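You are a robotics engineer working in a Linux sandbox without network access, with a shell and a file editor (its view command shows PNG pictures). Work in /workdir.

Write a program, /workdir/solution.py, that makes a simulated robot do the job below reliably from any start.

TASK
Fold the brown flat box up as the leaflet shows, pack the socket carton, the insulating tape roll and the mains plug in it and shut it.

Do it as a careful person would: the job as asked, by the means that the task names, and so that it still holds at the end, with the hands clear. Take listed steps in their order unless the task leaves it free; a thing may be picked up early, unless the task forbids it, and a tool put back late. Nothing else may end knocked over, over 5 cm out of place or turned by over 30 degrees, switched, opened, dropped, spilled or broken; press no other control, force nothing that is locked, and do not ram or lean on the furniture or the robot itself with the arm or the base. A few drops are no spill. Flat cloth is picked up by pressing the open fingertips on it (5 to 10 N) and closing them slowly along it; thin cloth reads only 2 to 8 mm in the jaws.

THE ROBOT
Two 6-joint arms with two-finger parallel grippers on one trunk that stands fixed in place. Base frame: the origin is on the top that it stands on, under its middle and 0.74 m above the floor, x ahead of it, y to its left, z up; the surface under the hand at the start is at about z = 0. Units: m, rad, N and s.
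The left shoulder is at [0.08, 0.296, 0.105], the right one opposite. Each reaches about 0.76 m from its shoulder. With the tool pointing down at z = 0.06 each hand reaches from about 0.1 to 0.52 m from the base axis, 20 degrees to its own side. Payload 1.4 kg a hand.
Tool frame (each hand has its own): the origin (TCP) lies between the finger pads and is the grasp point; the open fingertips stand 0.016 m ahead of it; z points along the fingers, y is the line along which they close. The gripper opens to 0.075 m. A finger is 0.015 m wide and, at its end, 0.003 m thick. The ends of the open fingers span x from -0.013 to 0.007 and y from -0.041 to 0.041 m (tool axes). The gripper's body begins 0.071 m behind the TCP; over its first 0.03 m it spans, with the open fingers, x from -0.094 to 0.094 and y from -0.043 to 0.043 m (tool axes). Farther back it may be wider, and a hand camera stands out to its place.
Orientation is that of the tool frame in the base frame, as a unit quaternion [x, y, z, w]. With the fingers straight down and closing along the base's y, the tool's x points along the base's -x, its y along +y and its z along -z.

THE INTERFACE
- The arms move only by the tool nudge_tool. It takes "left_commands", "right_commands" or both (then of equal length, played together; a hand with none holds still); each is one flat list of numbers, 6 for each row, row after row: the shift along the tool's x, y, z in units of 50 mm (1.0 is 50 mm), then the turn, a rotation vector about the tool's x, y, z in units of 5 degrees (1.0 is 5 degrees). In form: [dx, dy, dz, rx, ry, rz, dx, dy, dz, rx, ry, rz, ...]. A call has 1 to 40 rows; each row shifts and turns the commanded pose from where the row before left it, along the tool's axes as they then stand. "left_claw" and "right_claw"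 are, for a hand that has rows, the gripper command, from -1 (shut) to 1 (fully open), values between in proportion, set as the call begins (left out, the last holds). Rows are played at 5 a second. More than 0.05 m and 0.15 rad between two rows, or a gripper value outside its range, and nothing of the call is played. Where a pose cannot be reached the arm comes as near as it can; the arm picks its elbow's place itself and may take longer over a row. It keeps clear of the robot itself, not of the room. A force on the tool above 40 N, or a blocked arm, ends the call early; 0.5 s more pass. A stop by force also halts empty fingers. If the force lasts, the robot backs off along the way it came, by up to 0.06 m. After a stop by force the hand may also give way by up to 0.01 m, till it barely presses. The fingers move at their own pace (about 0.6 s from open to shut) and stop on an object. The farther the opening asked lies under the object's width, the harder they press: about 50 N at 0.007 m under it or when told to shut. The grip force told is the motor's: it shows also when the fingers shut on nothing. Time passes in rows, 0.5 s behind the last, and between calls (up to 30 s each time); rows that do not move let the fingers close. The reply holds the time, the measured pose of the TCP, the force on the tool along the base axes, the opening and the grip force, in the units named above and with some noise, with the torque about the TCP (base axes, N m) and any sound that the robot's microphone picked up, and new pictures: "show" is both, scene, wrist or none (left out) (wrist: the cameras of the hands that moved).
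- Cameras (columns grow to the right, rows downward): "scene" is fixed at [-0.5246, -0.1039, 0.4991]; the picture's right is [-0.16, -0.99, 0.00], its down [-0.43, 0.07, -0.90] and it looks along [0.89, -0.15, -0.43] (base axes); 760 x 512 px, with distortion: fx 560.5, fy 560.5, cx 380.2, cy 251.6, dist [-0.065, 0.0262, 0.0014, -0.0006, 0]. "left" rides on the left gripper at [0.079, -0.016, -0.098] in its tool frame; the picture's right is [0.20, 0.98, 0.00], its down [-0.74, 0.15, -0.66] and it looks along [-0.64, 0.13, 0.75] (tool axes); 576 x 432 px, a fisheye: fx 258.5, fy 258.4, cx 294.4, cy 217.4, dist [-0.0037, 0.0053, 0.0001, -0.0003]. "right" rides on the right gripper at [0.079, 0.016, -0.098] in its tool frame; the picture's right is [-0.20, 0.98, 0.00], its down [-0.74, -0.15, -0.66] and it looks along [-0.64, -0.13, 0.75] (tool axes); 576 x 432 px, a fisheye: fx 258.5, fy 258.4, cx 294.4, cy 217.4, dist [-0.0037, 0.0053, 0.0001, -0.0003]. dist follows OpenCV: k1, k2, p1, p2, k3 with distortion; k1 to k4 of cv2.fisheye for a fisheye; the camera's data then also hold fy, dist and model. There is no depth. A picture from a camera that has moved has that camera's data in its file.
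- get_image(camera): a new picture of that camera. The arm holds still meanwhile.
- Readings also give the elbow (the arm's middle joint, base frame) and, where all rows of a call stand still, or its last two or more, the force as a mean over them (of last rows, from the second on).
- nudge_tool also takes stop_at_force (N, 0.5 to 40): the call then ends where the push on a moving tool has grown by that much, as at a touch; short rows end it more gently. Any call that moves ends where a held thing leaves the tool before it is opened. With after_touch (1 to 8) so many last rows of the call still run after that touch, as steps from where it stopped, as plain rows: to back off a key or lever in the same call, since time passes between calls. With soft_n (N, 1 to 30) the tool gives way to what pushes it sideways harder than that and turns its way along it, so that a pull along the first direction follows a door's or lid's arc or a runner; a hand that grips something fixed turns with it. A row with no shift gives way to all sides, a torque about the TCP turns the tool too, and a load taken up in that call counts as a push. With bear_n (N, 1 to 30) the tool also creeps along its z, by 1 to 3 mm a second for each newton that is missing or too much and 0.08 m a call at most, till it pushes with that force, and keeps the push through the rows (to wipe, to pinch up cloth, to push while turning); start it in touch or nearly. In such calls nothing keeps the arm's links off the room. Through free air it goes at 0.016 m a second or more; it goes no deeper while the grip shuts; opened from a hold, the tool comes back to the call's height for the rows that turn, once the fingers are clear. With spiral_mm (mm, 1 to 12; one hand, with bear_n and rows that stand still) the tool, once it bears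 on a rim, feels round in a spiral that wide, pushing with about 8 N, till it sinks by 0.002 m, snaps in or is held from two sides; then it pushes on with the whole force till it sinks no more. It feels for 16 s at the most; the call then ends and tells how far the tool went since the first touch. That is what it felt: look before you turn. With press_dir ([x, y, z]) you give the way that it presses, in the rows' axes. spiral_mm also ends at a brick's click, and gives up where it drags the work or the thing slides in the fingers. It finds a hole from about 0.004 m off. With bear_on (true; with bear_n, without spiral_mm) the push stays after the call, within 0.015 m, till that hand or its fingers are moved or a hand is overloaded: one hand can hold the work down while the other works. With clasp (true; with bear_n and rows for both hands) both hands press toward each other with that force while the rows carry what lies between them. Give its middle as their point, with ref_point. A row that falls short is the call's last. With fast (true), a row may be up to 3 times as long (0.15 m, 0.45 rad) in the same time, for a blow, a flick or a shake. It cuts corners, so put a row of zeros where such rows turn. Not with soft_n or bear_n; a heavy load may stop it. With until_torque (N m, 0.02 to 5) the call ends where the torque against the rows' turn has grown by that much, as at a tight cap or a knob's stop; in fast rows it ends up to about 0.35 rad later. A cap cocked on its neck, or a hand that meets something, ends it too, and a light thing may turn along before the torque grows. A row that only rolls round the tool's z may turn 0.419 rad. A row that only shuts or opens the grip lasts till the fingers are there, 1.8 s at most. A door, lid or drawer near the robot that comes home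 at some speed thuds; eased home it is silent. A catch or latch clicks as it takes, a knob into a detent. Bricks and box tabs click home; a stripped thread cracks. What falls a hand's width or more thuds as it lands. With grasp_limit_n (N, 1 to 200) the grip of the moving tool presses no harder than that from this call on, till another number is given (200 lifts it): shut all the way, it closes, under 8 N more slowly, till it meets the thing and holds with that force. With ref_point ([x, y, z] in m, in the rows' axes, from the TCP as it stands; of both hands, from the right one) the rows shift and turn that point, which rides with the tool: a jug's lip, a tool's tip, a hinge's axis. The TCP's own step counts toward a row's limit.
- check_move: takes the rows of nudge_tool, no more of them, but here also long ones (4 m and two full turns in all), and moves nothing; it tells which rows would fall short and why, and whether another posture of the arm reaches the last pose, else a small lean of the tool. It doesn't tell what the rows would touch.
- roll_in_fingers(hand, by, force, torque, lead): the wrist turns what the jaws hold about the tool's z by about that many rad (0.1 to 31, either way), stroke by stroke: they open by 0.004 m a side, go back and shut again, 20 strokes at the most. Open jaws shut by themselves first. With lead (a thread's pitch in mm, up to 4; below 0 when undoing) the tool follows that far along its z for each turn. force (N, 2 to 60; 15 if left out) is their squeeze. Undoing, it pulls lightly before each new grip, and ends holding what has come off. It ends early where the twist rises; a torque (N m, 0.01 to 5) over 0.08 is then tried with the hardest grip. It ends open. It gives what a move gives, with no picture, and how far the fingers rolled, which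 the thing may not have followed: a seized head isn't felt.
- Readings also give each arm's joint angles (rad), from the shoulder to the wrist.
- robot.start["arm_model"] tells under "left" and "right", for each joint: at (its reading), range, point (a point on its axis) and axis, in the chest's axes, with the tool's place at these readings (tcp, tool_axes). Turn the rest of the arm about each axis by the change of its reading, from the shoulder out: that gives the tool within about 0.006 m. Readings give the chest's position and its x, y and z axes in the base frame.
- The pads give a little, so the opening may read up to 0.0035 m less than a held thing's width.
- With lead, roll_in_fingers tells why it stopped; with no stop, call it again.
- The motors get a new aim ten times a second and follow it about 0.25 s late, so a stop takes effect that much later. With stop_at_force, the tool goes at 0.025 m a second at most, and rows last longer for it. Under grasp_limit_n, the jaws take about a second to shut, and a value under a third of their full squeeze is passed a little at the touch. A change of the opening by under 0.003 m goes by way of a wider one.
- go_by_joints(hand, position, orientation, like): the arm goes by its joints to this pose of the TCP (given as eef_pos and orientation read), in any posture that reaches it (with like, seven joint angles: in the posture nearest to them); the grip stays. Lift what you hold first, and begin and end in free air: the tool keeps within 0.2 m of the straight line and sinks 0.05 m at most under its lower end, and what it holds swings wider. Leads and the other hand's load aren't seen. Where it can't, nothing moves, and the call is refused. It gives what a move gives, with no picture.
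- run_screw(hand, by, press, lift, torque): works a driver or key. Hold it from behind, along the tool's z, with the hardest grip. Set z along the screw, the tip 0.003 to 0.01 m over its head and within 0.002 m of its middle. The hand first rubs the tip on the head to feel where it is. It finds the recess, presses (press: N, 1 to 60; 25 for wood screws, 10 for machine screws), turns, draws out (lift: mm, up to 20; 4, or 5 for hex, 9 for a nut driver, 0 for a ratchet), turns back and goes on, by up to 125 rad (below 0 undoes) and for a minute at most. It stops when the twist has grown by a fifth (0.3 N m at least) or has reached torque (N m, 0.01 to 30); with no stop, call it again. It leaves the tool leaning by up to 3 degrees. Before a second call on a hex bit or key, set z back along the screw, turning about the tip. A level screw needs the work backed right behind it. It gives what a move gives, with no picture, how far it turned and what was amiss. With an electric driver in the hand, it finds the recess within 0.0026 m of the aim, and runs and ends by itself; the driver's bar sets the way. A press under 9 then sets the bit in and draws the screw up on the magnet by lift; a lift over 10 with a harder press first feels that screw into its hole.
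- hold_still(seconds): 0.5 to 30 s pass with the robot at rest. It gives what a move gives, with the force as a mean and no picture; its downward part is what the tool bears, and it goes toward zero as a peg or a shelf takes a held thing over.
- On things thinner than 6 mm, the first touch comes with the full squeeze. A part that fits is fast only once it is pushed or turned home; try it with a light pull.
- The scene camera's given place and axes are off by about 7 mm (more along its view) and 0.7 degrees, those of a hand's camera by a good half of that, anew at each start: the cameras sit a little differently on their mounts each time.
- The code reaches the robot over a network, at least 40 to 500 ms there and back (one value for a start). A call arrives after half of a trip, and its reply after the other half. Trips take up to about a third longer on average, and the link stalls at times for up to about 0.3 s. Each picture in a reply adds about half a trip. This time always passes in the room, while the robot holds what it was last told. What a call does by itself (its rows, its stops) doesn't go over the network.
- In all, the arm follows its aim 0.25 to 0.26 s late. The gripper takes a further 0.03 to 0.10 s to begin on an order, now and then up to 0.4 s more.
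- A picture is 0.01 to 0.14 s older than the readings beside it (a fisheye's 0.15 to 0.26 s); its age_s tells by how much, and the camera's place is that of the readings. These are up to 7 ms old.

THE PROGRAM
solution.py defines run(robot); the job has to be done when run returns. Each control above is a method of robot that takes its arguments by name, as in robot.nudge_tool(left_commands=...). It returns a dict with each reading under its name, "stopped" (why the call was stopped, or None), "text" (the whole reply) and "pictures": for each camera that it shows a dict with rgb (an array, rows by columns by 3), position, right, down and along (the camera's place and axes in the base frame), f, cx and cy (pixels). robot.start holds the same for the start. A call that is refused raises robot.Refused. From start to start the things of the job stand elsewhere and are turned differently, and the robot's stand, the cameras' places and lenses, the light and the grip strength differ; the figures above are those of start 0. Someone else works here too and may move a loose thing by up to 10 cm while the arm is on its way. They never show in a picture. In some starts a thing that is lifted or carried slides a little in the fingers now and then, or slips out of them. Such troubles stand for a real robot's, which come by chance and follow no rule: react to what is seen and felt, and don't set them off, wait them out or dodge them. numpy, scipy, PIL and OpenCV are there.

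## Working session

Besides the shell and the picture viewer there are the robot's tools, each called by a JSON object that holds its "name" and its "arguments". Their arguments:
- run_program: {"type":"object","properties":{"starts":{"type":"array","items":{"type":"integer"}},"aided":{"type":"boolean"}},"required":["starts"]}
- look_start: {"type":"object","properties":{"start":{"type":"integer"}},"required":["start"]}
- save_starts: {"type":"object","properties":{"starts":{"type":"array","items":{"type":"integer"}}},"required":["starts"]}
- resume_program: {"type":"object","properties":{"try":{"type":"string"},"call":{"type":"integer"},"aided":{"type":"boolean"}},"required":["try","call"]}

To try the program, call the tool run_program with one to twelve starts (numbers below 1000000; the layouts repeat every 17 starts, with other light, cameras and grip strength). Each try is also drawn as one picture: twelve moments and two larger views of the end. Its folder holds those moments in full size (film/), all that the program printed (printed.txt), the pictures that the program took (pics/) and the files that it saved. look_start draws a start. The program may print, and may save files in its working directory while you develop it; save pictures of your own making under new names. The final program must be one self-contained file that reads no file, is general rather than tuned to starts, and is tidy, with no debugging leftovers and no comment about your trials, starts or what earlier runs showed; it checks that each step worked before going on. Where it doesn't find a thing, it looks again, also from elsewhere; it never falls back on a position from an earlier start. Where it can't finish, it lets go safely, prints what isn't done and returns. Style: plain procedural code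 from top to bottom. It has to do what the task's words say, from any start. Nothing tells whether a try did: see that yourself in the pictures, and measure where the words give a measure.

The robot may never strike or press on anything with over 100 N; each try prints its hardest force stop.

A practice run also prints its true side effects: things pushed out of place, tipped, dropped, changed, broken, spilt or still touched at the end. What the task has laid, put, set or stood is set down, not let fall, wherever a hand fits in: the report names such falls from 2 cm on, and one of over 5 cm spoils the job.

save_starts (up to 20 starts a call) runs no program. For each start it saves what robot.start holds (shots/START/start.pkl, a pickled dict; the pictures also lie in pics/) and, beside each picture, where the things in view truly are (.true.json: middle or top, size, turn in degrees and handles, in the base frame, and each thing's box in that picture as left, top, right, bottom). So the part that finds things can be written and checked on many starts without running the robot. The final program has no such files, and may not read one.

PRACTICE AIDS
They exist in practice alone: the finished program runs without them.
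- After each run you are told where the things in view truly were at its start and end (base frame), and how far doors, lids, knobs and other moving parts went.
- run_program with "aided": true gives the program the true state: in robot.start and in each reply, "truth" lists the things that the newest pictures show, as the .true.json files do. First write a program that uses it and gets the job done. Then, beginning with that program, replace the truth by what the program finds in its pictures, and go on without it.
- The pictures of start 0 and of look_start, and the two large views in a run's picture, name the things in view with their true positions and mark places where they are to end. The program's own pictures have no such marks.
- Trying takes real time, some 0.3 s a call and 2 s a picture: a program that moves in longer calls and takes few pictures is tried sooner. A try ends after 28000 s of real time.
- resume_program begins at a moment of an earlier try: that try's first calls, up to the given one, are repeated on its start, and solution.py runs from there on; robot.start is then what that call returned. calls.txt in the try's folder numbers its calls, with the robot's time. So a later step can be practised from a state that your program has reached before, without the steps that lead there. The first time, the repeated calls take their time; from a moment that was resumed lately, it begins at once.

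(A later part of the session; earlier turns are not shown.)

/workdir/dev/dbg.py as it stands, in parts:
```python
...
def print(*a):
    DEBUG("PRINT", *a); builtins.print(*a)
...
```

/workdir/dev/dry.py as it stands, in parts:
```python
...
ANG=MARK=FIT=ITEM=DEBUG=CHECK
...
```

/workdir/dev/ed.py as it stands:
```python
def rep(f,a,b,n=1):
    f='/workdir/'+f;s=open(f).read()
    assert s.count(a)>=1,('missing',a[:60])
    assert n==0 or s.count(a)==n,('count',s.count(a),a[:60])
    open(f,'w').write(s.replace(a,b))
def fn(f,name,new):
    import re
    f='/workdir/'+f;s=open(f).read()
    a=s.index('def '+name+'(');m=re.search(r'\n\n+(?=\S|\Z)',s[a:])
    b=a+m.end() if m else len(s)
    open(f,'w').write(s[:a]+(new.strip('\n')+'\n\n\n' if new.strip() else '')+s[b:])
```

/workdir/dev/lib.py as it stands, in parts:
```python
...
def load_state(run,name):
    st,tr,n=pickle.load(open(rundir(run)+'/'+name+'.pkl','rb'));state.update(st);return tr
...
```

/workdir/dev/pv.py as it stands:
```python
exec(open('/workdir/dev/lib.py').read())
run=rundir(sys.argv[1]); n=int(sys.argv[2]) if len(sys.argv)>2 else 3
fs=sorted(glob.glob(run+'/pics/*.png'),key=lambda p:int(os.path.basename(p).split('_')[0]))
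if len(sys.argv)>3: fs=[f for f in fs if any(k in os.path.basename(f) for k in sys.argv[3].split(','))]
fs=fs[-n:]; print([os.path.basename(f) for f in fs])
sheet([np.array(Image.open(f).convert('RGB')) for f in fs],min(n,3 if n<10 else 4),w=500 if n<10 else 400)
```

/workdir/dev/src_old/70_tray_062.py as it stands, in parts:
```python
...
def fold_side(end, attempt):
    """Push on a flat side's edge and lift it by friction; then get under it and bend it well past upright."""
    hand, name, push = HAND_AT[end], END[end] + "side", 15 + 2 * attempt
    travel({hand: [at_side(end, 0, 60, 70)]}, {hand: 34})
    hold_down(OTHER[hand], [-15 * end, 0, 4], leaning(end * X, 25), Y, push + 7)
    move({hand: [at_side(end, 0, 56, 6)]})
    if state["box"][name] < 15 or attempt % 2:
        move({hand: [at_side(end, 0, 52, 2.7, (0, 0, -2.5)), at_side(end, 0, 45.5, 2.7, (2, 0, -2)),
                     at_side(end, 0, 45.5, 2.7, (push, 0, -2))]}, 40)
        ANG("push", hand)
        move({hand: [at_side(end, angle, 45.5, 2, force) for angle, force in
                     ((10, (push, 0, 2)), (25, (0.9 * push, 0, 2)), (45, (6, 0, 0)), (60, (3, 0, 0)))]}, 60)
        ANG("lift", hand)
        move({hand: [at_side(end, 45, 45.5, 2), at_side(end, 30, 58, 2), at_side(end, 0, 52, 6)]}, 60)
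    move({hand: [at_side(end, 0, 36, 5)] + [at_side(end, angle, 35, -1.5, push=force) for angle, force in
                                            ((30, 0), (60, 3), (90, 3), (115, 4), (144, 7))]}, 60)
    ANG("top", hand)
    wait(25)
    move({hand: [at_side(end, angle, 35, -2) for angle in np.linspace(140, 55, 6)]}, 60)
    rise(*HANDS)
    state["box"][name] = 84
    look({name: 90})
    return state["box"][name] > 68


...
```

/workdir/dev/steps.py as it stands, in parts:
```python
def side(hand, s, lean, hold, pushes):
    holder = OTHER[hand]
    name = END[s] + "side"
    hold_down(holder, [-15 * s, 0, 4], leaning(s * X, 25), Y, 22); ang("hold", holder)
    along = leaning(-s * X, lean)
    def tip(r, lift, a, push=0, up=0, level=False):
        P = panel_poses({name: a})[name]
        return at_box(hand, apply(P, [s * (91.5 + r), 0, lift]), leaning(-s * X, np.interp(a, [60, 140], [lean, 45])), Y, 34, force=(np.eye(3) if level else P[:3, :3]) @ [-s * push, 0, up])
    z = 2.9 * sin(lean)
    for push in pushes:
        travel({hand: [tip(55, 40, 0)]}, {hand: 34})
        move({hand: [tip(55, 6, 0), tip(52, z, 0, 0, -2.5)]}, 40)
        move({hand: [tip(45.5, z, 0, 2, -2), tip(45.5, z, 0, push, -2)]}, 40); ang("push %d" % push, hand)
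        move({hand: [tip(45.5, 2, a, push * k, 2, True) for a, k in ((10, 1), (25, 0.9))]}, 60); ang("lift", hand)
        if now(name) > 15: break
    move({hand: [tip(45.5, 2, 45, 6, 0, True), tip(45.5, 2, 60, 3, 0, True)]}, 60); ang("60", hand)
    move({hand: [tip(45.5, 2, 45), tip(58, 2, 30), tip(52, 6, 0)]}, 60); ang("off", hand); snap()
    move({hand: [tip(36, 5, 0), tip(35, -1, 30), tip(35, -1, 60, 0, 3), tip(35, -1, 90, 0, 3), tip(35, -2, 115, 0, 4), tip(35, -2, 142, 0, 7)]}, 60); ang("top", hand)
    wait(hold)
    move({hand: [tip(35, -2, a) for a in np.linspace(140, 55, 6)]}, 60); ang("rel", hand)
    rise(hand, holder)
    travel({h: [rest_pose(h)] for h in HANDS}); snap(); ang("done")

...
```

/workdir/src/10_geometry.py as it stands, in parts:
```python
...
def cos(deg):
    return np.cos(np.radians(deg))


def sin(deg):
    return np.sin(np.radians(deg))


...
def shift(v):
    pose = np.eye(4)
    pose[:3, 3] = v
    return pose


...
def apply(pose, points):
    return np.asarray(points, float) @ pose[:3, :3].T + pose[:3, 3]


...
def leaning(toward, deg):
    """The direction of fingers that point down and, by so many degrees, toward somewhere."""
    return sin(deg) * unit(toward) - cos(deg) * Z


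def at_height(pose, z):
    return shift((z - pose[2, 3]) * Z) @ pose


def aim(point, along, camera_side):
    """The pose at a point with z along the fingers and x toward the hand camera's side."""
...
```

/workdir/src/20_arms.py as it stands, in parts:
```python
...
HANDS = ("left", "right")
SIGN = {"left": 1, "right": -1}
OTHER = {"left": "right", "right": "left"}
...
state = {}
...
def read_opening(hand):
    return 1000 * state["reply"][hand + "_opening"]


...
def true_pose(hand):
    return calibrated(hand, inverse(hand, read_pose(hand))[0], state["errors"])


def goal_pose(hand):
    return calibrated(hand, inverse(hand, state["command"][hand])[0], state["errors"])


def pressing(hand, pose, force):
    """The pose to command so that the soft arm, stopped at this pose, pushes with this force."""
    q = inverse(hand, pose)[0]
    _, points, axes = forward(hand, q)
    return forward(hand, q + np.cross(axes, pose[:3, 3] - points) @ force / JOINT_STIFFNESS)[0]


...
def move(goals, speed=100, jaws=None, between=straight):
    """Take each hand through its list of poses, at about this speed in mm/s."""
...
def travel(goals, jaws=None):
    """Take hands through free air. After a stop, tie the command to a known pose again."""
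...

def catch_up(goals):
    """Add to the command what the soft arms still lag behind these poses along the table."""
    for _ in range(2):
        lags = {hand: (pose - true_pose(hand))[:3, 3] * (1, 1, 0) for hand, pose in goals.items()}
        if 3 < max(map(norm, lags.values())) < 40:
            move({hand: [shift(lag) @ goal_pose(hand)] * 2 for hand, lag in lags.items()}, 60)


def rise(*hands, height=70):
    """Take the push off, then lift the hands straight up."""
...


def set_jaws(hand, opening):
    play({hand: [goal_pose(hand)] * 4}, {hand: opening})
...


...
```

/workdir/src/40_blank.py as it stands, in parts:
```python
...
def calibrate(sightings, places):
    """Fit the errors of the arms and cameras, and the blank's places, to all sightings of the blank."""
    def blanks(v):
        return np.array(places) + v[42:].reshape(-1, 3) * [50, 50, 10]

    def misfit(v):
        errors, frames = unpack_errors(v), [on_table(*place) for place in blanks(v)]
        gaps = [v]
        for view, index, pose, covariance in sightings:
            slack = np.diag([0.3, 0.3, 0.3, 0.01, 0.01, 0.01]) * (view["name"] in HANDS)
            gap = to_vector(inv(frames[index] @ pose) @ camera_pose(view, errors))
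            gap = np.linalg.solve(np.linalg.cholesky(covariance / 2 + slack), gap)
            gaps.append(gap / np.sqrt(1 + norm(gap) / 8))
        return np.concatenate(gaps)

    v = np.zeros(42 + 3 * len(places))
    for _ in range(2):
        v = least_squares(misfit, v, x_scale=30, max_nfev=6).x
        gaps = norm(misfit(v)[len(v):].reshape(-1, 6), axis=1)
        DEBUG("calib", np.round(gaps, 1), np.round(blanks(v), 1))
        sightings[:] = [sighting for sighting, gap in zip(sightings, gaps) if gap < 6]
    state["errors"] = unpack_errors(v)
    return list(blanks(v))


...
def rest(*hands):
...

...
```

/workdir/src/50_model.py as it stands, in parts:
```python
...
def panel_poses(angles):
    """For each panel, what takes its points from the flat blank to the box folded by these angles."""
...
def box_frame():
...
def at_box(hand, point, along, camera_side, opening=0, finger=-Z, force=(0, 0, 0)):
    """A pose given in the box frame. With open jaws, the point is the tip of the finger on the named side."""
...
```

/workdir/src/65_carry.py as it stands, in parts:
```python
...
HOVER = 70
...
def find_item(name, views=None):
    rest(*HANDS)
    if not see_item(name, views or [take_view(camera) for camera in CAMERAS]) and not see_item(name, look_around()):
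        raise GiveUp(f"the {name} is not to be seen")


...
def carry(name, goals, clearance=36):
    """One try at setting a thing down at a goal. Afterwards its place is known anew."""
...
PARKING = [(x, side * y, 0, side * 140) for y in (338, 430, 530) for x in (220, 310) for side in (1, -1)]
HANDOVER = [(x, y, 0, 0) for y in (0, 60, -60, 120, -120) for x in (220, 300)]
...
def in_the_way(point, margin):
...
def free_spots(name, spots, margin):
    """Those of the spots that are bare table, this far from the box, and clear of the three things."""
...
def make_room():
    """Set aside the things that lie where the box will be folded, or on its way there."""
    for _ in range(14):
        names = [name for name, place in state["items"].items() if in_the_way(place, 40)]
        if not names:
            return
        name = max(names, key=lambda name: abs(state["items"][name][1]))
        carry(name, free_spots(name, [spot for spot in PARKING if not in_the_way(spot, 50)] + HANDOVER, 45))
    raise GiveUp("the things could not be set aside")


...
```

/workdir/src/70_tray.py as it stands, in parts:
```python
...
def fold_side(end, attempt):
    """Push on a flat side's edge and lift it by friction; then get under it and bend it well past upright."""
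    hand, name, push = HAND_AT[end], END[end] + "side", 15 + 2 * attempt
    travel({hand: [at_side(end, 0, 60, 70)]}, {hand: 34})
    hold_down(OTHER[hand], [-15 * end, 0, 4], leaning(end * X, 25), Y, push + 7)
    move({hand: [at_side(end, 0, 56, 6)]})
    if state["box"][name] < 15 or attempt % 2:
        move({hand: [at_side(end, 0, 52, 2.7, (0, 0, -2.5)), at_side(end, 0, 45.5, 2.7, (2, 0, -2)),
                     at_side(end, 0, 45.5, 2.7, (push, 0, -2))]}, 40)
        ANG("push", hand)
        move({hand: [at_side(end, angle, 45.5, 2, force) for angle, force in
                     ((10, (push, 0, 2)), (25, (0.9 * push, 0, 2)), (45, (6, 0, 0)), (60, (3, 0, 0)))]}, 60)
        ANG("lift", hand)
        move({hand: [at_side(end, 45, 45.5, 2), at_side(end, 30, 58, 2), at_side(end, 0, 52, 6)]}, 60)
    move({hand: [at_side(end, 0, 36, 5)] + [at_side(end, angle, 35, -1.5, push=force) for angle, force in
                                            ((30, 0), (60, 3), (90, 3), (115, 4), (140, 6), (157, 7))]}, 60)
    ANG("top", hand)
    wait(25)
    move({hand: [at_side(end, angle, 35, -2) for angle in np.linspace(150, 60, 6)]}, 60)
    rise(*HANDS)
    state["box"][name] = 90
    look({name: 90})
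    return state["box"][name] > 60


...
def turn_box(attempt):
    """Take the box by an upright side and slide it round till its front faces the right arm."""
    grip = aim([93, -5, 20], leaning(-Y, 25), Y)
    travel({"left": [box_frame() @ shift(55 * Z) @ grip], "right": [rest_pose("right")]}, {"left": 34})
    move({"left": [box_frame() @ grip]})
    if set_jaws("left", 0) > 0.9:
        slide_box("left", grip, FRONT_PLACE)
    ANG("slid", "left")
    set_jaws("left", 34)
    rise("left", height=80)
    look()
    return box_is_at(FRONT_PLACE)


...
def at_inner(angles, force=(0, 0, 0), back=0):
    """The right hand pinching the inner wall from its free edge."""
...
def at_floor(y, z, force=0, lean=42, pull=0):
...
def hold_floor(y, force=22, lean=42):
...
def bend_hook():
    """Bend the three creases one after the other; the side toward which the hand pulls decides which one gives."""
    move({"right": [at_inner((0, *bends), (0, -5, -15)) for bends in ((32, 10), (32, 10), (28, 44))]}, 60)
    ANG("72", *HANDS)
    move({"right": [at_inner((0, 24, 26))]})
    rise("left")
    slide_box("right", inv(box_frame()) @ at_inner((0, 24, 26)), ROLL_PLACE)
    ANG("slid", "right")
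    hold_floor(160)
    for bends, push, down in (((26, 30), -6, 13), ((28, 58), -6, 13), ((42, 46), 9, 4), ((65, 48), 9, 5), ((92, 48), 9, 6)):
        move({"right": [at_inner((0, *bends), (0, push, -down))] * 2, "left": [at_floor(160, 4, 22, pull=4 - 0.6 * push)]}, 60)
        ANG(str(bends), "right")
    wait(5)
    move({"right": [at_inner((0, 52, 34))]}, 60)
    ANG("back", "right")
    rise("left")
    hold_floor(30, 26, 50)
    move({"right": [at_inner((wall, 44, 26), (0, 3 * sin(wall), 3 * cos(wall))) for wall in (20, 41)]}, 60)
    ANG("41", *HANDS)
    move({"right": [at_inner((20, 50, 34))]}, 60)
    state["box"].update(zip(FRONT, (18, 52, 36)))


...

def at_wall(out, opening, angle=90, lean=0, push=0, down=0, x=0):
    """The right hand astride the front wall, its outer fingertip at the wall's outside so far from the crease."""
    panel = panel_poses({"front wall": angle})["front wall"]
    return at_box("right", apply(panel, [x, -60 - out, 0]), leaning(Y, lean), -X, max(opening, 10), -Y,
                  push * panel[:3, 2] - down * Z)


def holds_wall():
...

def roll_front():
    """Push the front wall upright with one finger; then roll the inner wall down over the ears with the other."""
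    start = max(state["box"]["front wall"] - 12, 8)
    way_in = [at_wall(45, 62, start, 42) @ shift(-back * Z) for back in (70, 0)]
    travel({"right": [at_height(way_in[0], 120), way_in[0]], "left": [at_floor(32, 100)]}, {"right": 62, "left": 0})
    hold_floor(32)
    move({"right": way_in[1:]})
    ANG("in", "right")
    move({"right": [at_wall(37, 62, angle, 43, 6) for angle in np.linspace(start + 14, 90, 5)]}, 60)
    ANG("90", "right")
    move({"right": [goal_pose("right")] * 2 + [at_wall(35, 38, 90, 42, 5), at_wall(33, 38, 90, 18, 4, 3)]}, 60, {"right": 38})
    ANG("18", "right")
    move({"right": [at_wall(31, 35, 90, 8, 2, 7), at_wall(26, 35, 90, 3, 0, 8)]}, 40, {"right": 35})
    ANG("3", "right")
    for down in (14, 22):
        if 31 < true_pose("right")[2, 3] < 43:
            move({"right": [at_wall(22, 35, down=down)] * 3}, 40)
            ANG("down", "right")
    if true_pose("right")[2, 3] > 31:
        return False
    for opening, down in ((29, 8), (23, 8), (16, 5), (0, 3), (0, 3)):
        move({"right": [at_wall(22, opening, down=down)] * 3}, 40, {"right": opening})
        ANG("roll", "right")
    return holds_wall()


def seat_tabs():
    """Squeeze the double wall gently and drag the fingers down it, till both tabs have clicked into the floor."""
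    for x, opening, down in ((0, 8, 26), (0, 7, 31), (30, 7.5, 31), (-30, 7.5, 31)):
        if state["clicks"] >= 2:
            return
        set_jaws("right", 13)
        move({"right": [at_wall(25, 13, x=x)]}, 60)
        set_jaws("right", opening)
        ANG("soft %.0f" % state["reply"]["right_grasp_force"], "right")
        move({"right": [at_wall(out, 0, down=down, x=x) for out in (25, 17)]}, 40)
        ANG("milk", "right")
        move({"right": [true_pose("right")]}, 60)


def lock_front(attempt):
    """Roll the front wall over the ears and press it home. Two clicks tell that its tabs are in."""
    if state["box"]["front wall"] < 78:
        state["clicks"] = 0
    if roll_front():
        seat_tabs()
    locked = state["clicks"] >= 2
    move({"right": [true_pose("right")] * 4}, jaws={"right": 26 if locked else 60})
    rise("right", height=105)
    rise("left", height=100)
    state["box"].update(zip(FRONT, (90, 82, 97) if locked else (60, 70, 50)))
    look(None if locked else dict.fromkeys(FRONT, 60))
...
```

```bash
cd /workdir; cat dev/lib.py | head -60; python3 dev/pv.py 073_start10 6
```

```text
import glob,pickle,sys,json,time,os
from PIL import Image
for f in sorted(glob.glob('/workdir/src/[1-8]*.py')): exec(compile(open(f).read(),f,'exec'))
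np.set_printoptions(precision=2,suppress=True,linewidth=200)
def DEBUG(*a): print(*a)
state.update({"errors":unpack_errors(np.zeros(42)),"command":{h:np.eye(4) for h in HANDS}})
def rundir(run): return glob.glob('/workdir/runs/%s*'%run)[0] if not os.path.isdir('/workdir/runs/%s'%run) else '/workdir/runs/%s'%run
def views_of(run,calls=None):
    run=rundir(run);out=[]
    with open(run+'/views.pkl','rb') as f:
        while True:
            try: out.append(pickle.load(f))
            except EOFError: break
    files=sorted(glob.glob(run+'/pics/*.png'),key=lambda p:int(os.path.basename(p).split('_')[0]))
    for v in out[::-1]:
        v['file']=files.pop() if v['call'] else '%s/pics/000_%s.png'%(run,v['name'])
        assert v['name'] in os.path.basename(v['file'])
    out=[v for v in out if calls is None or v['call'] in calls]
    for v in out:
        v['raw']=np.array(Image.open(v['file']).convert('RGB'))
        v['rgb']=cv2.GaussianBlur(v['raw'].astype(np.float32),(0,0),0.7); v.update(card_maps(v['rgb']))
    return out
def load_state(run,name):
    st,tr,n=pickle.load(open(rundir(run)+'/'+name+'.pkl','rb'));state.update(st);return tr
def tplace(tr):
    b=tr['brown flat box'];return np.array([1000*b['centre'][0],1000*b['centre'][1],b['yaw']])
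def save(im,n='a'): Image.fromarray(np.asarray(im).astype(np.uint8)).save(f'/workdir/v/{n}.png')
def sheet(ims,cols=3,w=None,n='a'):
    w=w or 1500//cols;h=max(int(i.shape[0]*w/i.shape[1]) for i in ims)
    out=np.zeros((h*-(-len(ims)//cols),w*cols,3),np.uint8)
    for k,i in enumerate(ims):
        i=cv2.resize(np.ascontiguousarray(i).astype(np.uint8),(w,int(i.shape[0]*w/i.shape[1])),interpolation=cv2.INTER_AREA if w<i.shape[1] else cv2.INTER_CUBIC)
        out[k//cols*h:k//cols*h+i.shape[0],k%cols*w:k%cols*w+w]=i
    save(out,n)

TN={n:"brown flat box "+{"left wing":"left lid wing","right wing":"right lid wing","flap":"lid flap"}.get(n,n) for n in PANELS if n!="floor"}
AB={"left side": "Ls", "right side": "Rs", "left front ear": "Lf", "right front ear": "Rf", "left back ear": "Lb", "right back ear": "Rb","front wall": "fw", "wall top": "wt", "inner wall": "iw", "back wall": "bw", "lid": "lid", "left wing": "Lw", "right wing": "Rw", "flap": "fl","x":"x","y":"y","yaw":"yaw"}
def tbox(tr,G=np.eye(4)):
    F=G@on_table(*tplace(tr))
    return dict(zip(PLACE,(*F[:2,3],heading(F[:3,0]))),**{n:tr[t]['now'] if t in tr else 0 for n,t in TN.items()})
def draw(v,box,col=(255,255,0),im=None):
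    im=v['raw'].copy() if im is None else im
    poses=on_table(box['x'],box['y'],box['yaw'])@np.array(list(panel_poses(box).values())[1:])
    for P,r in zip(poses,RINGS): cv2.polylines(im,[np.round(8*project(v,apply(P,r[1]))).astype(np.int32)],True,col,1,cv2.LINE_AA,3)
    return im
['873_right.png', '875_right.png', '877_right.png', '880_scene.png', '881_left.png', '882_right.png']
```

View /workdir/v/a.png

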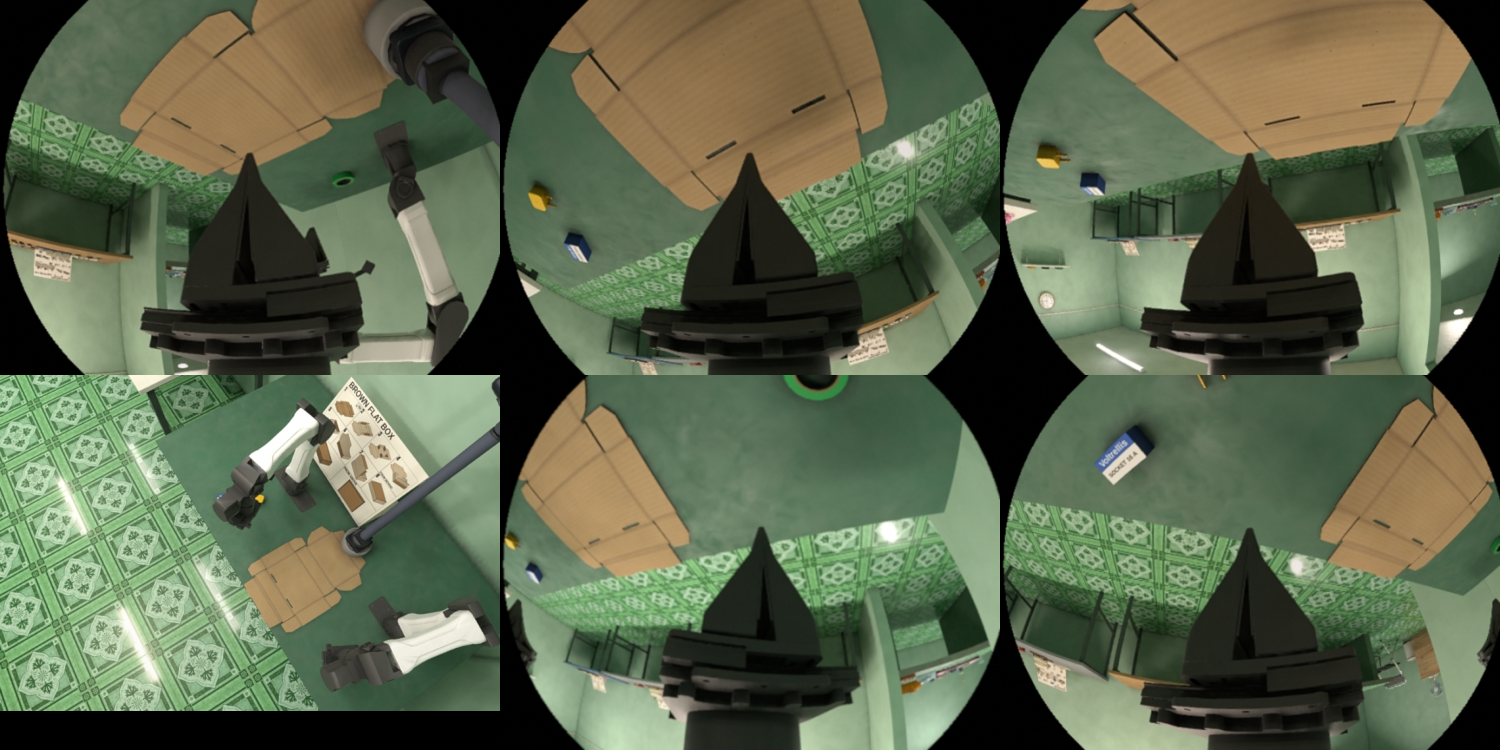

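```bash
cd /workdir/dev && python3 - <<'EOF'
from ed import *
f='src/70_tray.py'
rep(f,'(((26, 30), -6, 13), ((28, 58), -6, 13), ((42, 46), 9, 4), ((65, 48), 9, 5), ((92, 48), 9, 6))','(((34, 32), 11, 2), ((52, 38), 11, 2), ((75, 38), 10, 4), ((97, 38), 10, 6))')
rep(f,'at_inner((0, 52, 34))','at_inner((0, 56, 26))')
rep(f,'at_inner((wall, 44, 26)','at_inner((wall, 50, 20)')
rep(f,'at_inner((20, 50, 34))','at_inner((20, 55, 24))')
rep(f,'(18, 52, 36)','(18, 55, 24)')
rep(f,'(140, 6), (157, 7))','(148, 7))')
rep(f,'np.linspace(150, 60, 6)','np.linspace(140, 55, 6)')
rep(f,'state["box"][name] = 90','state["box"][name] = 84')
fn(f,'at_wall','''
def at_wall(out, opening, angle=90, lean=0, push=0, down=0, x=0):
    """The right hand astride the front wall, its outer fingertip at the wall's outside so far from the crease."""
    point = apply(panel_poses({"front wall": angle})["front wall"], [x, -60 - out, 0])
    return at_box("right", point, leaning(Y, lean), -X, max(opening, 10), -Y, (0, push, -down))
''')
fn(f,'roll_front','''
def roll_front():
    """Push the front wall upright with one finger; then roll the inner wall down over the ears with the other."""
    start = max(state["box"]["front wall"] - 12, 8)
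    way_in = [at_wall(45, 62, start, lean) @ shift(-back * Z) for lean, back in ((36, 60), (42, 0))]
    above = at_height(at_wall(80, 62, start, 20), 125)
    travel({"right": [above, way_in[0]], "left": [at_floor(28, 100)]}, {"right": 62, "left": 0})
    hold_floor(28, 26, 40)
    move({"right": way_in[1:]})
    ANG("in", *HANDS)
    move({"right": [at_wall(37, 62, angle, 43, 10 - angle / 20, 1) for angle in np.linspace(start + 14, 90, 5)]}, 60)
    ANG("90", "right")
    move({"right": [goal_pose("right")] * 2 + [at_wall(35, 37, 90, 42, 5), at_wall(34, 37, 90, 26, 5, 3)]}, 60, {"right": 37})
    ANG("26", "right")
    move({"right": [at_wall(32, 30, 90, 14, 4, 7), at_wall(26, 30, 90, 3, 2, 9)]}, 40, {"right": 30})
    ANG("3", "right")
    for down in (16, 24):
        if 31 < true_pose("right")[2, 3] < 43:
            move({"right": [at_wall(22, 30, push=2, down=down)] * 3}, 40)
            ANG("down", "right")
    if true_pose("right")[2, 3] > 33 or read_opening("right") > 37:
        return False
    for opening, down in ((23, 8), (16, 5), (0, 3), (0, 3)):
        move({"right": [at_wall(22, opening, down=down)] * 3}, 40, {"right": opening})
        ANG("roll", "right")
    return holds_wall()
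''')
fn(f,'seat_tabs','''
def seat_tabs():
    """Drag the squeezing fingers down the double wall; then press on its top till both tabs have clicked in."""
    set_jaws("right", 13)
    move({"right": [at_wall(25, 11)]}, 60)
    set_jaws("right", 7)
    ANG("soft %.0f" % state["reply"]["right_grasp_force"], "right")
    move({"right": [at_wall(out, 0, down=30) for out in (25, 15)]}, 40)
    ANG("milk", "right")
    move({"right": [true_pose("right")]}, 60)
    wall = true_pose("right")
    set_jaws("right", 16)
    for along, inward in ((0, 2), (40, 2), (-40, 2), (0, 0)):
        rise("right", height=62)
        if state["clicks"] >= 2 or set_jaws("right", 2) > 4:
            return
        above = at_height(shift(box_frame()[:3, :3] @ [along, inward, 0]) @ wall, 58)
        move({"right": [above]})
        catch_up({"right": above}, 1.5)
        top = at_height(goal_pose("right"), 49)
        move({"right": [pressing("right", top, -force * Z) for force in (0, 6)]}, 40)
        if true_pose("right")[2, 3] > 42:
            move({"right": [pressing("right", top, -force * Z) for force in (15, 28, 28)]}, 40)
        ANG("press", "right")
''')
rep('src/20_arms.py','def catch_up(goals):','def catch_up(goals, slack=3):')
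rep('src/20_arms.py','if 3 < max(map','if slack < max(map')
f='src/40_blank.py'
rep(f,'* (view["name"] in HANDS)','* (1 if view["name"] in HANDS else 0.3)')
rep(f,'max_nfev=6','max_nfev=10')
fn(f,'rest_pose','''
def rest_pose(hand, y=260, inward=30):
    ahead = np.array([cos(inward), -SIGN[hand] * sin(inward), 0])
    return aim([300, y * SIGN[hand], 125], leaning(ahead, 10), -ahead)
''')
f='src/65_carry.py'
rep(f,'''    rest(*HANDS)
    travel({hand: [shift(HOVER''','''    travel({hand: [rest_pose(hand)], OTHER[hand]: [rest_pose(OTHER[hand], 310, 0)]})
    travel({hand: [shift(HOVER''')
rep(f,'''        carry(name, free_spots(name, [spot for spot in PARKING if not in_the_way(spot, 50)] + HANDOVER, 45))''',
'''        spots = sorted(PARKING, key=lambda spot: abs(spot[1] - state["items"][name][1]))
        carry(name, free_spots(name, [spot for spot in spots if not in_the_way(spot, 50)] + HANDOVER, 45))''')
EOF
cd /workdir; cat > dev/t20.py <<'EOF'
exec(open('/workdir/dev/lib.py').read())
load_state('073_start10','m226')
s=state['sightings'];s2=s+[(v,1,a,b) for v,_,a,b in s]
t=time.time();calibrate(s2,state['places']+[np.array([290,-150,72.])]);print(time.time()-t,state['errors'])
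EOF
python3 dev/t20.py; cat dev/d1.py | head -60
```

```text
calib [1.5 2.3 1.5 2.3 1.2 2.  2.1 2.5 1.5 1.2 3.7 1.2 1.8 2.2 1.3 0.9 0.7 2.5 0.9 1.5 2.3 1.5 2.3 1.2 2.  2.1 2.5 1.5 1.2 3.7 1.2 1.8 2.2 1.3 0.9 0.7 2.5 0.9] [[ 291.4 -149.    72.4]
 [ 291.4 -149.    72.4]]
calib [1.5 2.3 1.5 2.3 1.2 2.  2.1 2.5 1.5 1.2 3.7 1.2 1.8 2.2 1.3 0.9 0.7 2.5 0.9 1.5 2.3 1.5 2.3 1.2 2.  2.1 2.5 1.5 1.2 3.7 1.2 1.8 2.2 1.3 0.9 0.7 2.5 0.9] [[ 291.4 -149.    72.4]
 [ 291.4 -149.    72.4]]
5.029903888702393 {'scene': {'mount': array([-2.07,  7.66, -7.09, -0.04, -0.71,  0.89])}, 'left': {'joints': array([-0.  ,  0.01,  0.  , -0.05, -0.  ,  0.  ]), 'base': array([-1.42, -0.9 ,  2.02,  0.34, -0.67,  0.02]), 'mount': array([-2.38,  5.76, -5.54, -0.07, -0.03,  0.04])}, 'right': {'joints': array([-0.01,  0.  , -0.  , -0.03, -0.01, -0.07]), 'base': array([ 0.32, -0.17, -2.23, -0.16, -0.52, -0.13]), 'mount': array([ 2.94,  3.27,  4.91, -0.22, -0.03, -0.19])}}
exec(open('/workdir/dev/dry.py').read())
P=(250,0,90)
dry(P,fold_side,1,0)
dry(P,fold_ears,0)
HELD['left']=2;dry(P,turn_box,0)
HELD["right"]=8;dry(FRONT_PLACE,crease_front,0);dry(ROLL_PLACE,lock_front,0);dry(ROLL_PLACE,press_tabs)
HELD["right"]=8;_h=holds_wall
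def holds_wall(): return read_pose('right')[2,3]<30 and _h()
dry(ROLL_PLACE,raise_lid,0)
for n in TABS: dry(box_place(),fold_tab,n,0)
dry(box_place(),present_box,0)
dry(box_place(),shut,0)
```

```bash
cd /workdir; sed -i 's/;dry(ROLL_PLACE,press_tabs)//' dev/d1.py; python3 dev/d1.py 2>&1 | cut -c1-160 | head -40; ./mk dev/e3.py
```

```text
fold_side (1, 0) (250, 0, 90)
   t 25
fold_ears (0,) (250, 0, 90)
   fold_ear:64/fold_ears:76 lbase=95@9 of 18
   fold_ear:68/fold_ears:76 lbase=100@11 of 16
   fold_ear:64/fold_ears:76 rbase=95@9 of 18
   fold_ear:68/fold_ears:76 rbase=100@11 of 16
   t 66
turn_box (0,) (250, 0, 90)
   t 14
crease_front (0,) (280, -38, 0)
   hold_floor:137/crease_front:185 llow=-50@10 of 11
   bend_hook:161/crease_front:194 rbase=99@5 of 11
   rise:176/bend_hook:164/crease_front:194 llow=-50@0 of 10
   hold_floor:137/bend_hook:175/crease_front:194 llow=-49@20 of 21
   rise:176/crease_front:198 llow=-49@0 of 12
   t 62
lock_front (0,) (290, -125, 16)
   roll_front:218/lock_front:269 rJ=10j4@11 of 15
   rise:176/lock_front:273 rJ=11j4@3 of 4
   t 37
raise_lid (0,) (290, -125, 16)
   t 25
fold_tab ('right wing', 0) [ 305. -170.   -3.]
   t 21
fold_tab ('left wing', 0) [ 300. -140.   28.]
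   fold_tab:77 lbase=97@1 of 25
   t 22
fold_tab ('flap', 0) [ 305. -170.   -3.]
   t 19
present_box (0,) [ 305. -170.   -3.]
   t 11
shut (0,) [295. -10.  90.]
   swing_lid:73/shut:116 lbase=97@4 of 16
   t 81
```

```bash
cd /workdir; sed -i 's/((36, 60), (42, 0))/((32, 52), (42, 0))/; s/at_wall(80, 62, start, 20), 125)/at_wall(80, 62, start, 15), 110)/' src/70_tray.py; python3 dev/d1.py 2>&1 | cut -c1-160 | grep -A3 ^lock; ./mk dev/e3.py
```

```text
lock_front (0,) (290, -125, 16)
   rise:176/lock_front:273 rJ=11j4@3 of 4
   t 37
raise_lid (0,) (290, -125, 16)
```

{"name": "run_program", "arguments": {"starts": [8,9,10,11], "aided": true}}

```text
start 8: the program ran to its end; ended at 903 s after 372 calls; force stops 0; side effects: none; picture: runs/074_start8/film.png
truly, at the start (base frame, m): brown flat box middle [0.198, -0.221, 0.002], turned 85.0 degrees; brown flat box inside top [0.196, -0.221, 0.003], turned 85.0 degrees; insulating tape roll middle [0.13, 0.139, 0.009], turned 46.0 degrees; mains plug middle [0.203, -0.016, 0.01], turned -123.0 degrees; brown flat box inner wall middle [0.333, -0.233, 0.002], turned to 0.0 degrees (shut 90.0, open 0.0); brown flat box wall top middle [0.308, -0.231, 0.002], turned to -0.0 degrees (shut 90.0, open 0.0); brown flat box left front ear middle [0.274, -0.342, 0.002], turned to -0.0 degrees (shut 90.0, open 0.0); brown flat box front wall middle [0.282, -0.229, 0.002], turned to -0.0 degrees (shut 90.0, open 0.0); brown flat box right front ear middle [0.294, -0.115, 0.002], turned to -0.0 degrees (shut 90.0, open 0.0); brown flat box left side middle [0.188, -0.335, 0.002], turned to 0.0 degrees (shut 90.0, open 0.0); brown flat box right side middle [0.208, -0.108, 0.002], turned to 0.0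 degrees (shut 90.0, open 0.0); brown flat box left back ear middle [0.105, -0.327, 0.002], turned to 0.0 degrees (shut 90.0, open 0.0); brown flat box back wall middle [0.114, -0.214, 0.002], turned to -0.0 degrees (shut 90.0, open 0.0); brown flat box right back ear middle [0.125, -0.1, 0.002], turned to 0.0 degrees (shut 90.0, open 0.0); brown flat box lid middle [0.035, -0.207, 0.002], turned to -0.0 degrees (shut 90.0, open 0.0); brown flat box left lid wing middle [0.023, -0.31, 0.002], turned to 0.0 degrees (shut 90.0, open 0.0)
truly, at the end (base frame, m): brown flat box middle [0.303, -0.174, 0.002], turned 17.0 degrees; socket carton middle [0.142, -0.53, 0.013], turned -156.0 degrees; brown flat box inside top [0.302, -0.172, 0.003], turned 17.0 degrees; insulating tape roll middle [0.22, 0.339, 0.009], turned 110.0 degrees; mains plug middle [0.316, 0.334, 0.01], turned -41.0 degrees; brown flat box inner wall middle [0.324, -0.241, 0.055], turned to 70.0 degrees (shut 90.0, open 0.0); brown flat box wall top middle [0.329, -0.259, 0.041], turned to 28.4 degrees (shut 90.0, open 0.0); brown flat box left front ear middle [0.257, -0.251, 0.028], turned to 85.6 degrees (shut 90.0, open 0.0); brown flat box front wall middle [0.325, -0.246, 0.02], turned to 52.5 degrees (shut 90.0, open 0.0); brown flat box right front ear middle [0.383, -0.212, 0.027], turned to 85.3 degrees (shut 90.0, open 0.0); brown flat box left side middle [0.213, -0.202, 0.024], turned to 82.5 degrees (shut 90.0, open 0.0); brown flat box left back ear middle [0.22, -0.139, 0.027], turned to 92.0 degrees (shut 90.0, open 0.0); brown flat box right side middle [0.393, -0.146, 0.024], turned to 83.8 degrees (shut 90.0, open 0.0); brown flat box right back ear middle [0.351, -0.098, 0.027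], turned to 91.9 degrees (shut 90.0, open 0.0); brown flat box back wall middle [0.278, -0.093, 0.002], turned to -0.1 degrees (shut 90.0, open 0.0); brown flat box lid flap middle [0.232, 0.054, 0.002], turned to 0.8 degrees (shut 90.0, open 0.0)
truly, parts that move: brown flat box inner wall turns from 90 (shut) to 0 (open) degrees: 0 at the start, -1.6 to 124.6 on the way, 70 at the end; brown flat box wall top turns from 90 (shut) to 0 (open) degrees: -0 at the start, -1.8 to 104 on the way, 28.4 at the end; brown flat box left front ear turns from 90 (shut) to 0 (open) degrees: -0 at the start, -6.9 to 144.4 on the way, 85.6 at the end; brown flat box front wall turns from 90 (shut) to 0 (open) degrees: -0 at the start, -0.1 to 90.9 on the way, 52.5 at the end; brown flat box right front ear turns from 90 (shut) to 0 (open) degrees: -0 at the start, -11.1 to 144.2 on the way, 85.3 at the end; brown flat box left side turns from 90 (shut) to 0 (open) degrees: 0 at the start, 0 to 137.8 on the way, 82.5 at the end; brown flat box right side turns from 90 (shut) to 0 (open) degrees: 0 at the start, 0 to 139.8 on the way, 83.8 at the end; brown flat box left back ear turns from 90 (shut) to 0 (open) degrees: 0 at the start, -6.9 to 157.3 on the way, 92 at the end
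Not done: locking the front wall; raising the back wall; folding the right wing; folding the left wing; folding the flap; turning the box for packing; packing the three things; shutting the box

start 9: the program ran to its end; ended at 857 s after 370 calls; force stops 0; side effects: none; picture: runs/074_start9/film.png
truly, at the start (base frame, m): brown flat box middle [0.188, 0.106, 0.002], turned 110.0 degrees; socket carton middle [0.336, -0.192, 0.013], turned -35.0 degrees; brown flat box inside top [0.187, 0.106, 0.003], turned 110.0 degrees; insulating tape roll middle [0.214, 0.384, 0.009], turned -9.0 degrees; mains plug middle [0.295, 0.343, 0.01], turned 151.0 degrees; brown flat box inner wall middle [0.315, 0.153, 0.002], turned to 0.0 degrees (shut 90.0, open 0.0); brown flat box right front ear middle [0.23, 0.243, 0.002], turned to -0.0 degrees (shut 90.0, open 0.0); brown flat box wall top middle [0.291, 0.144, 0.002], turned to -0.0 degrees (shut 90.0, open 0.0); brown flat box front wall middle [0.267, 0.135, 0.002], turned to -0.0 degrees (shut 90.0, open 0.0); brown flat box right side middle [0.148, 0.213, 0.002], turned to 0.0 degrees (shut 90.0, open 0.0); brown flat box left front ear middle [0.309, 0.029, 0.002], turned to -0.0 degrees (shut 90.0, open 0.0); brown flat box left side middle [0.228, -0.001, 0.002], turned to 0.0 degrees (shut 90.0, open 0.0); brown flat box right back ear middle [0.07, 0.184, 0.002], turned to 0.0 degrees (shut 90.0, open 0.0); brown flat box back wall middle [0.109, 0.077, 0.002], turned to -0.0 degrees (shut 90.0, open 0.0); brown flat box left back ear middle [0.149, -0.03, 0.002], turned to 0.0 degrees (shut 90.0, open 0.0); brown flat box left lid wing middle [0.068, -0.049, 0.002], turned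 to 0.0 degrees (shut 90.0, open 0.0)
truly, at the end (base frame, m): brown flat box middle [0.308, -0.121, 0.002], turned 18.0 degrees; socket carton middle [0.215, -0.335, 0.013], turned 40.0 degrees; brown flat box inside top [0.307, -0.12, 0.003], turned 18.0 degrees; insulating tape roll middle [0.214, 0.384, 0.009], turned -9.0 degrees; mains plug middle [0.295, 0.343, 0.01], turned 151.0 degrees; brown flat box inner wall middle [0.331, -0.192, 0.056], turned to 76.9 degrees (shut 90.0, open 0.0); brown flat box wall top middle [0.336, -0.208, 0.04], turned to 15.1 degrees (shut 90.0, open 0.0); brown flat box left front ear middle [0.263, -0.199, 0.027], turned to 85.9 degrees (shut 90.0, open 0.0); brown flat box front wall middle [0.331, -0.193, 0.019], turned to 51.5 degrees (shut 90.0, open 0.0); brown flat box left side middle [0.218, -0.15, 0.024], turned to 83.2 degrees (shut 90.0, open 0.0); brown flat box right front ear middle [0.389, -0.159, 0.027], turned to 84.5 degrees (shut 90.0, open 0.0); brown flat box left back ear middle [0.224, -0.087, 0.027], turned to 90.0 degrees (shut 90.0, open 0.0); brown flat box lid flap middle [0.235, 0.105, 0.002], turned to 0.2 degrees (shut 90.0, open 0.0); brown flat box right side middle [0.397, -0.093, 0.024], turned to 84.0 degrees (shut 90.0, open 0.0); brown flat box right lid wing middle [0.355, 0.068, 0.002], turned to 0.2 degrees (shut 90.0, open 0.0); brown flat box right back ear middle [0.355, -0.045, 0.026], turned to 91.2 degrees (shut 90.0, open 0.0)
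truly, parts that move: brown flat box inner wall turns from 90 (shut) to 0 (open) degrees: 0 at the start, -0.5 to 130.5 on the way, 76.9 at the end; brown flat box right front ear turns from 90 (shut) to 0 (open) degrees: -0 at the start, -12.5 to 143.1 on the way, 84.5 at the end; brown flat box wall top turns from 90 (shut) to 0 (open) degrees: -0 at the start, -4.1 to 107.3 on the way, 15.1 at the end; brown flat box front wall turns from 90 (shut) to 0 (open) degrees: -0 at the start, -0.1 to 91 on the way, 51.5 at the end; brown flat box right side turns from 90 (shut) to 0 (open) degrees: 0 at the start, 0 to 140.4 on the way, 84 at the end; brown flat box left front ear turns from 90 (shut) to 0 (open) degrees: -0 at the start, -9.7 to 145.1 on the way, 85.9 at the end; brown flat box left side turns from 90 (shut) to 0 (open) degrees: 0 at the start, 0 to 139.1 on the way, 83.2 at the end; brown flat box right back ear turns from 90 (shut) to 0 (open) degrees: 0 at the start, -12.5 to 155.2 on the way, 91.2 at the end
Not done: locking the front wall; raising the back wall; folding the right wing; folding the left wing; folding the flap; turning the box for packing; packing the three things; shutting the box

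start 10: the program ran to its end; ended at 832 s after 404 calls; force stops 0; side effects: none; picture: runs/074_start10/film.png
truly, at the start (base frame, m): brown flat box middle [0.28, -0.146, 0.002], turned 73.0 degrees; socket carton middle [0.315, -0.39, 0.013], turned 136.0 degrees; brown flat box inside top [0.279, -0.145, 0.003], turned 73.0 degrees; insulating tape roll middle [0.329, 0.203, 0.009], turned -172.0 degrees; mains plug middle [0.335, 0.109, 0.01], turned 15.0 degrees; brown flat box left front ear middle [0.329, -0.281, 0.002], turned to -0.0 degrees (shut 90.0, open 0.0); brown flat box inner wall middle [0.41, -0.186, 0.002], turned to -0.0 degrees (shut 90.0, open 0.0); brown flat box wall top middle [0.385, -0.179, 0.002], turned to -0.0 degrees (shut 90.0, open 0.0); brown flat box front wall middle [0.361, -0.171, 0.002], turned to -0.0 degrees (shut 90.0, open 0.0); brown flat box left side middle [0.246, -0.255, 0.002], turned to 0.0 degrees (shut 90.0, open 0.0); brown flat box right front ear middle [0.397, -0.063, 0.002], turned to -0.0 degrees (shut 90.0, open 0.0); brown flat box left back ear middle [0.166, -0.23, 0.002], turned to 0.0 degrees (shut 90.0, open 0.0); brown flat box back wall middle [0.2, -0.121, 0.002], turned to -0.0 degrees (shut 90.0, open 0.0); brown flat box right side middle [0.314, -0.037, 0.002], turned to 0.0 degrees (shut 90.0, open 0.0); brown flat box left lid wing middle [0.091, -0.195, 0.002], turned to 0.0 degrees (shut 90.0, open 0.0); brown flat box right back ear middle [0.235, -0.012, 0.002], turned to 0.0 degrees (shut 90.0, open 0.0)
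truly, at the end (base frame, m): brown flat box middle [0.309, -0.174, 0.002], turned 17.0 degrees; socket carton middle [0.315, -0.39, 0.013], turned 136.0 degrees; brown flat box inside top [0.309, -0.173, 0.003], turned 17.0 degrees; insulating tape roll middle [0.207, 0.338, 0.009], turned 172.0 degrees; mains plug middle [0.302, 0.332, 0.01], turned -40.0 degrees; brown flat box inner wall middle [0.336, -0.261, 0.056], turned to 57.8 degrees (shut 90.0, open 0.0); brown flat box left front ear middle [0.264, -0.253, 0.027], turned to 81.7 degrees (shut 90.0, open 0.0); brown flat box wall top middle [0.338, -0.268, 0.033], turned to 17.0 degrees (shut 90.0, open 0.0); brown flat box front wall middle [0.332, -0.25, 0.016], turned to 40.0 degrees (shut 90.0, open 0.0); brown flat box left side middle [0.219, -0.202, 0.024], turned to 82.9 degrees (shut 90.0, open 0.0); brown flat box right front ear middle [0.39, -0.215, 0.027], turned to 82.5 degrees (shut 90.0, open 0.0); brown flat box left back ear middle [0.227, -0.139, 0.027], turned to 90.3 degrees (shut 90.0, open 0.0); brown flat box right side middle [0.399, -0.147, 0.024], turned to 84.4 degrees (shut 90.0, open 0.0); brown flat box right back ear middle [0.358, -0.099, 0.026], turned to 91.6 degrees (shut 90.0, open 0.0); brown flat box back wall middle [0.285, -0.094, 0.002], turned to 0.4 degrees (shut 90.0, open 0.0); brown flat box lid flap middle [0.24, 0.053, 0.002], turned to 0.2 degrees (shut 90.0, open 0.0)
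truly, parts that move: brown flat box left front ear turns from 90 (shut) to 0 (open) degrees: -0 at the start, -8.5 to 138.5 on the way, 81.7 at the end; brown flat box inner wall turns from 90 (shut) to 0 (open) degrees: -0 at the start, -0.2 to 122.3 on the way, 57.8 at the end; brown flat box wall top turns from 90 (shut) to 0 (open) degrees: -0 at the start, -1.4 to 103.3 on the way, 17 at the end; brown flat box front wall turns from 90 (shut) to 0 (open) degrees: -0 at the start, -0.1 to 91.3 on the way, 40 at the end; brown flat box left side turns from 90 (shut) to 0 (open) degrees: 0 at the start, 0 to 138.5 on the way, 82.9 at the end; brown flat box right front ear turns from 90 (shut) to 0 (open) degrees: -0 at the start, -13.3 to 139.9 on the way, 82.5 at the end; brown flat box left back ear turns from 90 (shut) to 0 (open) degrees: 0 at the start, -8.5 to 153.7 on the way, 90.3 at the end; brown flat box back wall turns from 90 (shut) to 0 (open) degrees: -0 at the start, -0.5 to 12.1 on the way, 0.4 at the end
Not done: locking the front wall; raising the back wall; folding the right wing; folding the left wing; folding the flap; turning the box for packing; packing the three things; shutting the box

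start 11: the program ran to its end; ended at 716 s after 369 calls; force stops 0; side effects: none; picture: runs/074_start11/film.png
truly, at the start (base frame, m): brown flat box middle [0.273, 0.204, 0.002], turned 95.0 degrees; socket carton middle [0.267, -0.154, 0.013], turned -86.0 degrees; brown flat box inside top [0.271, 0.204, 0.003], turned 95.0 degrees; insulating tape roll middle [0.148, 0.473, 0.009], turned -174.0 degrees; mains plug middle [0.256, 0.397, 0.01], turned -21.0 degrees; brown flat box right front ear middle [0.35, 0.325, 0.002], turned to -0.0 degrees (shut 90.0, open 0.0); brown flat box inner wall middle [0.408, 0.215, 0.002], turned to -0.0 degrees (shut 90.0, open 0.0); brown flat box wall top middle [0.383, 0.213, 0.002], turned to -0.0 degrees (shut 90.0, open 0.0); brown flat box front wall middle [0.357, 0.211, 0.002], turned to -0.0 degrees (shut 90.0, open 0.0); brown flat box right side middle [0.263, 0.318, 0.002], turned to 0.0 degrees (shut 90.0, open 0.0); brown flat box left front ear middle [0.369, 0.097, 0.002], turned to -0.0 degrees (shut 90.0, open 0.0); brown flat box back wall middle [0.189, 0.197, 0.002], turned to -0.0 degrees (shut 90.0, open 0.0); brown flat box left side middle [0.282, 0.09, 0.002], turned to 0.0 degrees (shut 90.0, open 0.0); brown flat box left back ear middle [0.199, 0.083, 0.002], turned to 0.0 degrees (shut 90.0, open 0.0); brown flat box lid middle [0.11, 0.19, 0.002], turned to -0.0 degrees (shut 90.0, open 0.0); brown flat box left lid wing middle [0.116, 0.087, 0.002], turned to 0.0 degrees (shut 90.0, open 0.0)
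truly, at the end (base frame, m): brown flat box middle [0.303, -0.164, 0.002], turned 16.0 degrees; socket carton middle [0.221, -0.336, 0.013], turned -140.0 degrees; brown flat box inside top [0.302, -0.162, 0.003], turned 16.0 degrees; insulating tape roll middle [0.148, 0.473, 0.009], turned -174.0 degrees; mains plug middle [0.256, 0.397, 0.01], turned -21.0 degrees; brown flat box inner wall middle [0.322, -0.231, 0.054], turned to 70.9 degrees (shut 90.0, open 0.0); brown flat box wall top middle [0.327, -0.25, 0.041], turned to 29.9 degrees (shut 90.0, open 0.0); brown flat box left front ear middle [0.256, -0.241, 0.028], turned to 84.1 degrees (shut 90.0, open 0.0); brown flat box front wall middle [0.323, -0.236, 0.02], turned to 52.5 degrees (shut 90.0, open 0.0); brown flat box right front ear middle [0.382, -0.204, 0.027], turned to 86.1 degrees (shut 90.0, open 0.0); brown flat box left side middle [0.212, -0.19, 0.024], turned to 82.4 degrees (shut 90.0, open 0.0); brown flat box left back ear middle [0.22, -0.128, 0.027], turned to 92.8 degrees (shut 90.0, open 0.0); brown flat box right side middle [0.393, -0.138, 0.024], turned to 83.6 degrees (shut 90.0, open 0.0); brown flat box right back ear middle [0.353, -0.09, 0.027], turned to 91.2 degrees (shut 90.0, open 0.0); brown flat box back wall middle [0.279, -0.083, 0.002], turned to -0.0 degrees (shut 90.0, open 0.0); brown flat box lid flap middle [0.237, 0.065, 0.002], turned to 0.3 degrees (shut 90.0, open 0.0)
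truly, parts that move: brown flat box right front ear turns from 90 (shut) to 0 (open) degrees: -0 at the start, -10.3 to 145.6 on the way, 86.1 at the end; brown flat box inner wall turns from 90 (shut) to 0 (open) degrees: -0 at the start, -0.4 to 124 on the way, 70.9 at the end; brown flat box wall top turns from 90 (shut) to 0 (open) degrees: -0 at the start, -1.1 to 106.9 on the way, 29.9 at the end; brown flat box front wall turns from 90 (shut) to 0 (open) degrees: -0 at the start, -0.1 to 90.9 on the way, 52.5 at the end; brown flat box right side turns from 90 (shut) to 0 (open) degrees: 0 at the start, 0 to 139.4 on the way, 83.6 at the end; brown flat box left front ear turns from 90 (shut) to 0 (open) degrees: -0 at the start, -6.6 to 142.3 on the way, 84.1 at the end; brown flat box back wall turns from 90 (shut) to 0 (open) degrees: -0 at the start, -1.2 to 12.1 on the way, -0 at the end; brown flat box left side turns from 90 (shut) to 0 (open) degrees: 0 at the start, 0 to 137.6 on the way, 82.4 at the end
Not done: locking the front wall; raising the back wall; folding the right wing; folding the left wing; folding the flap; turning the box for packing; packing the three things; shutting the box
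```

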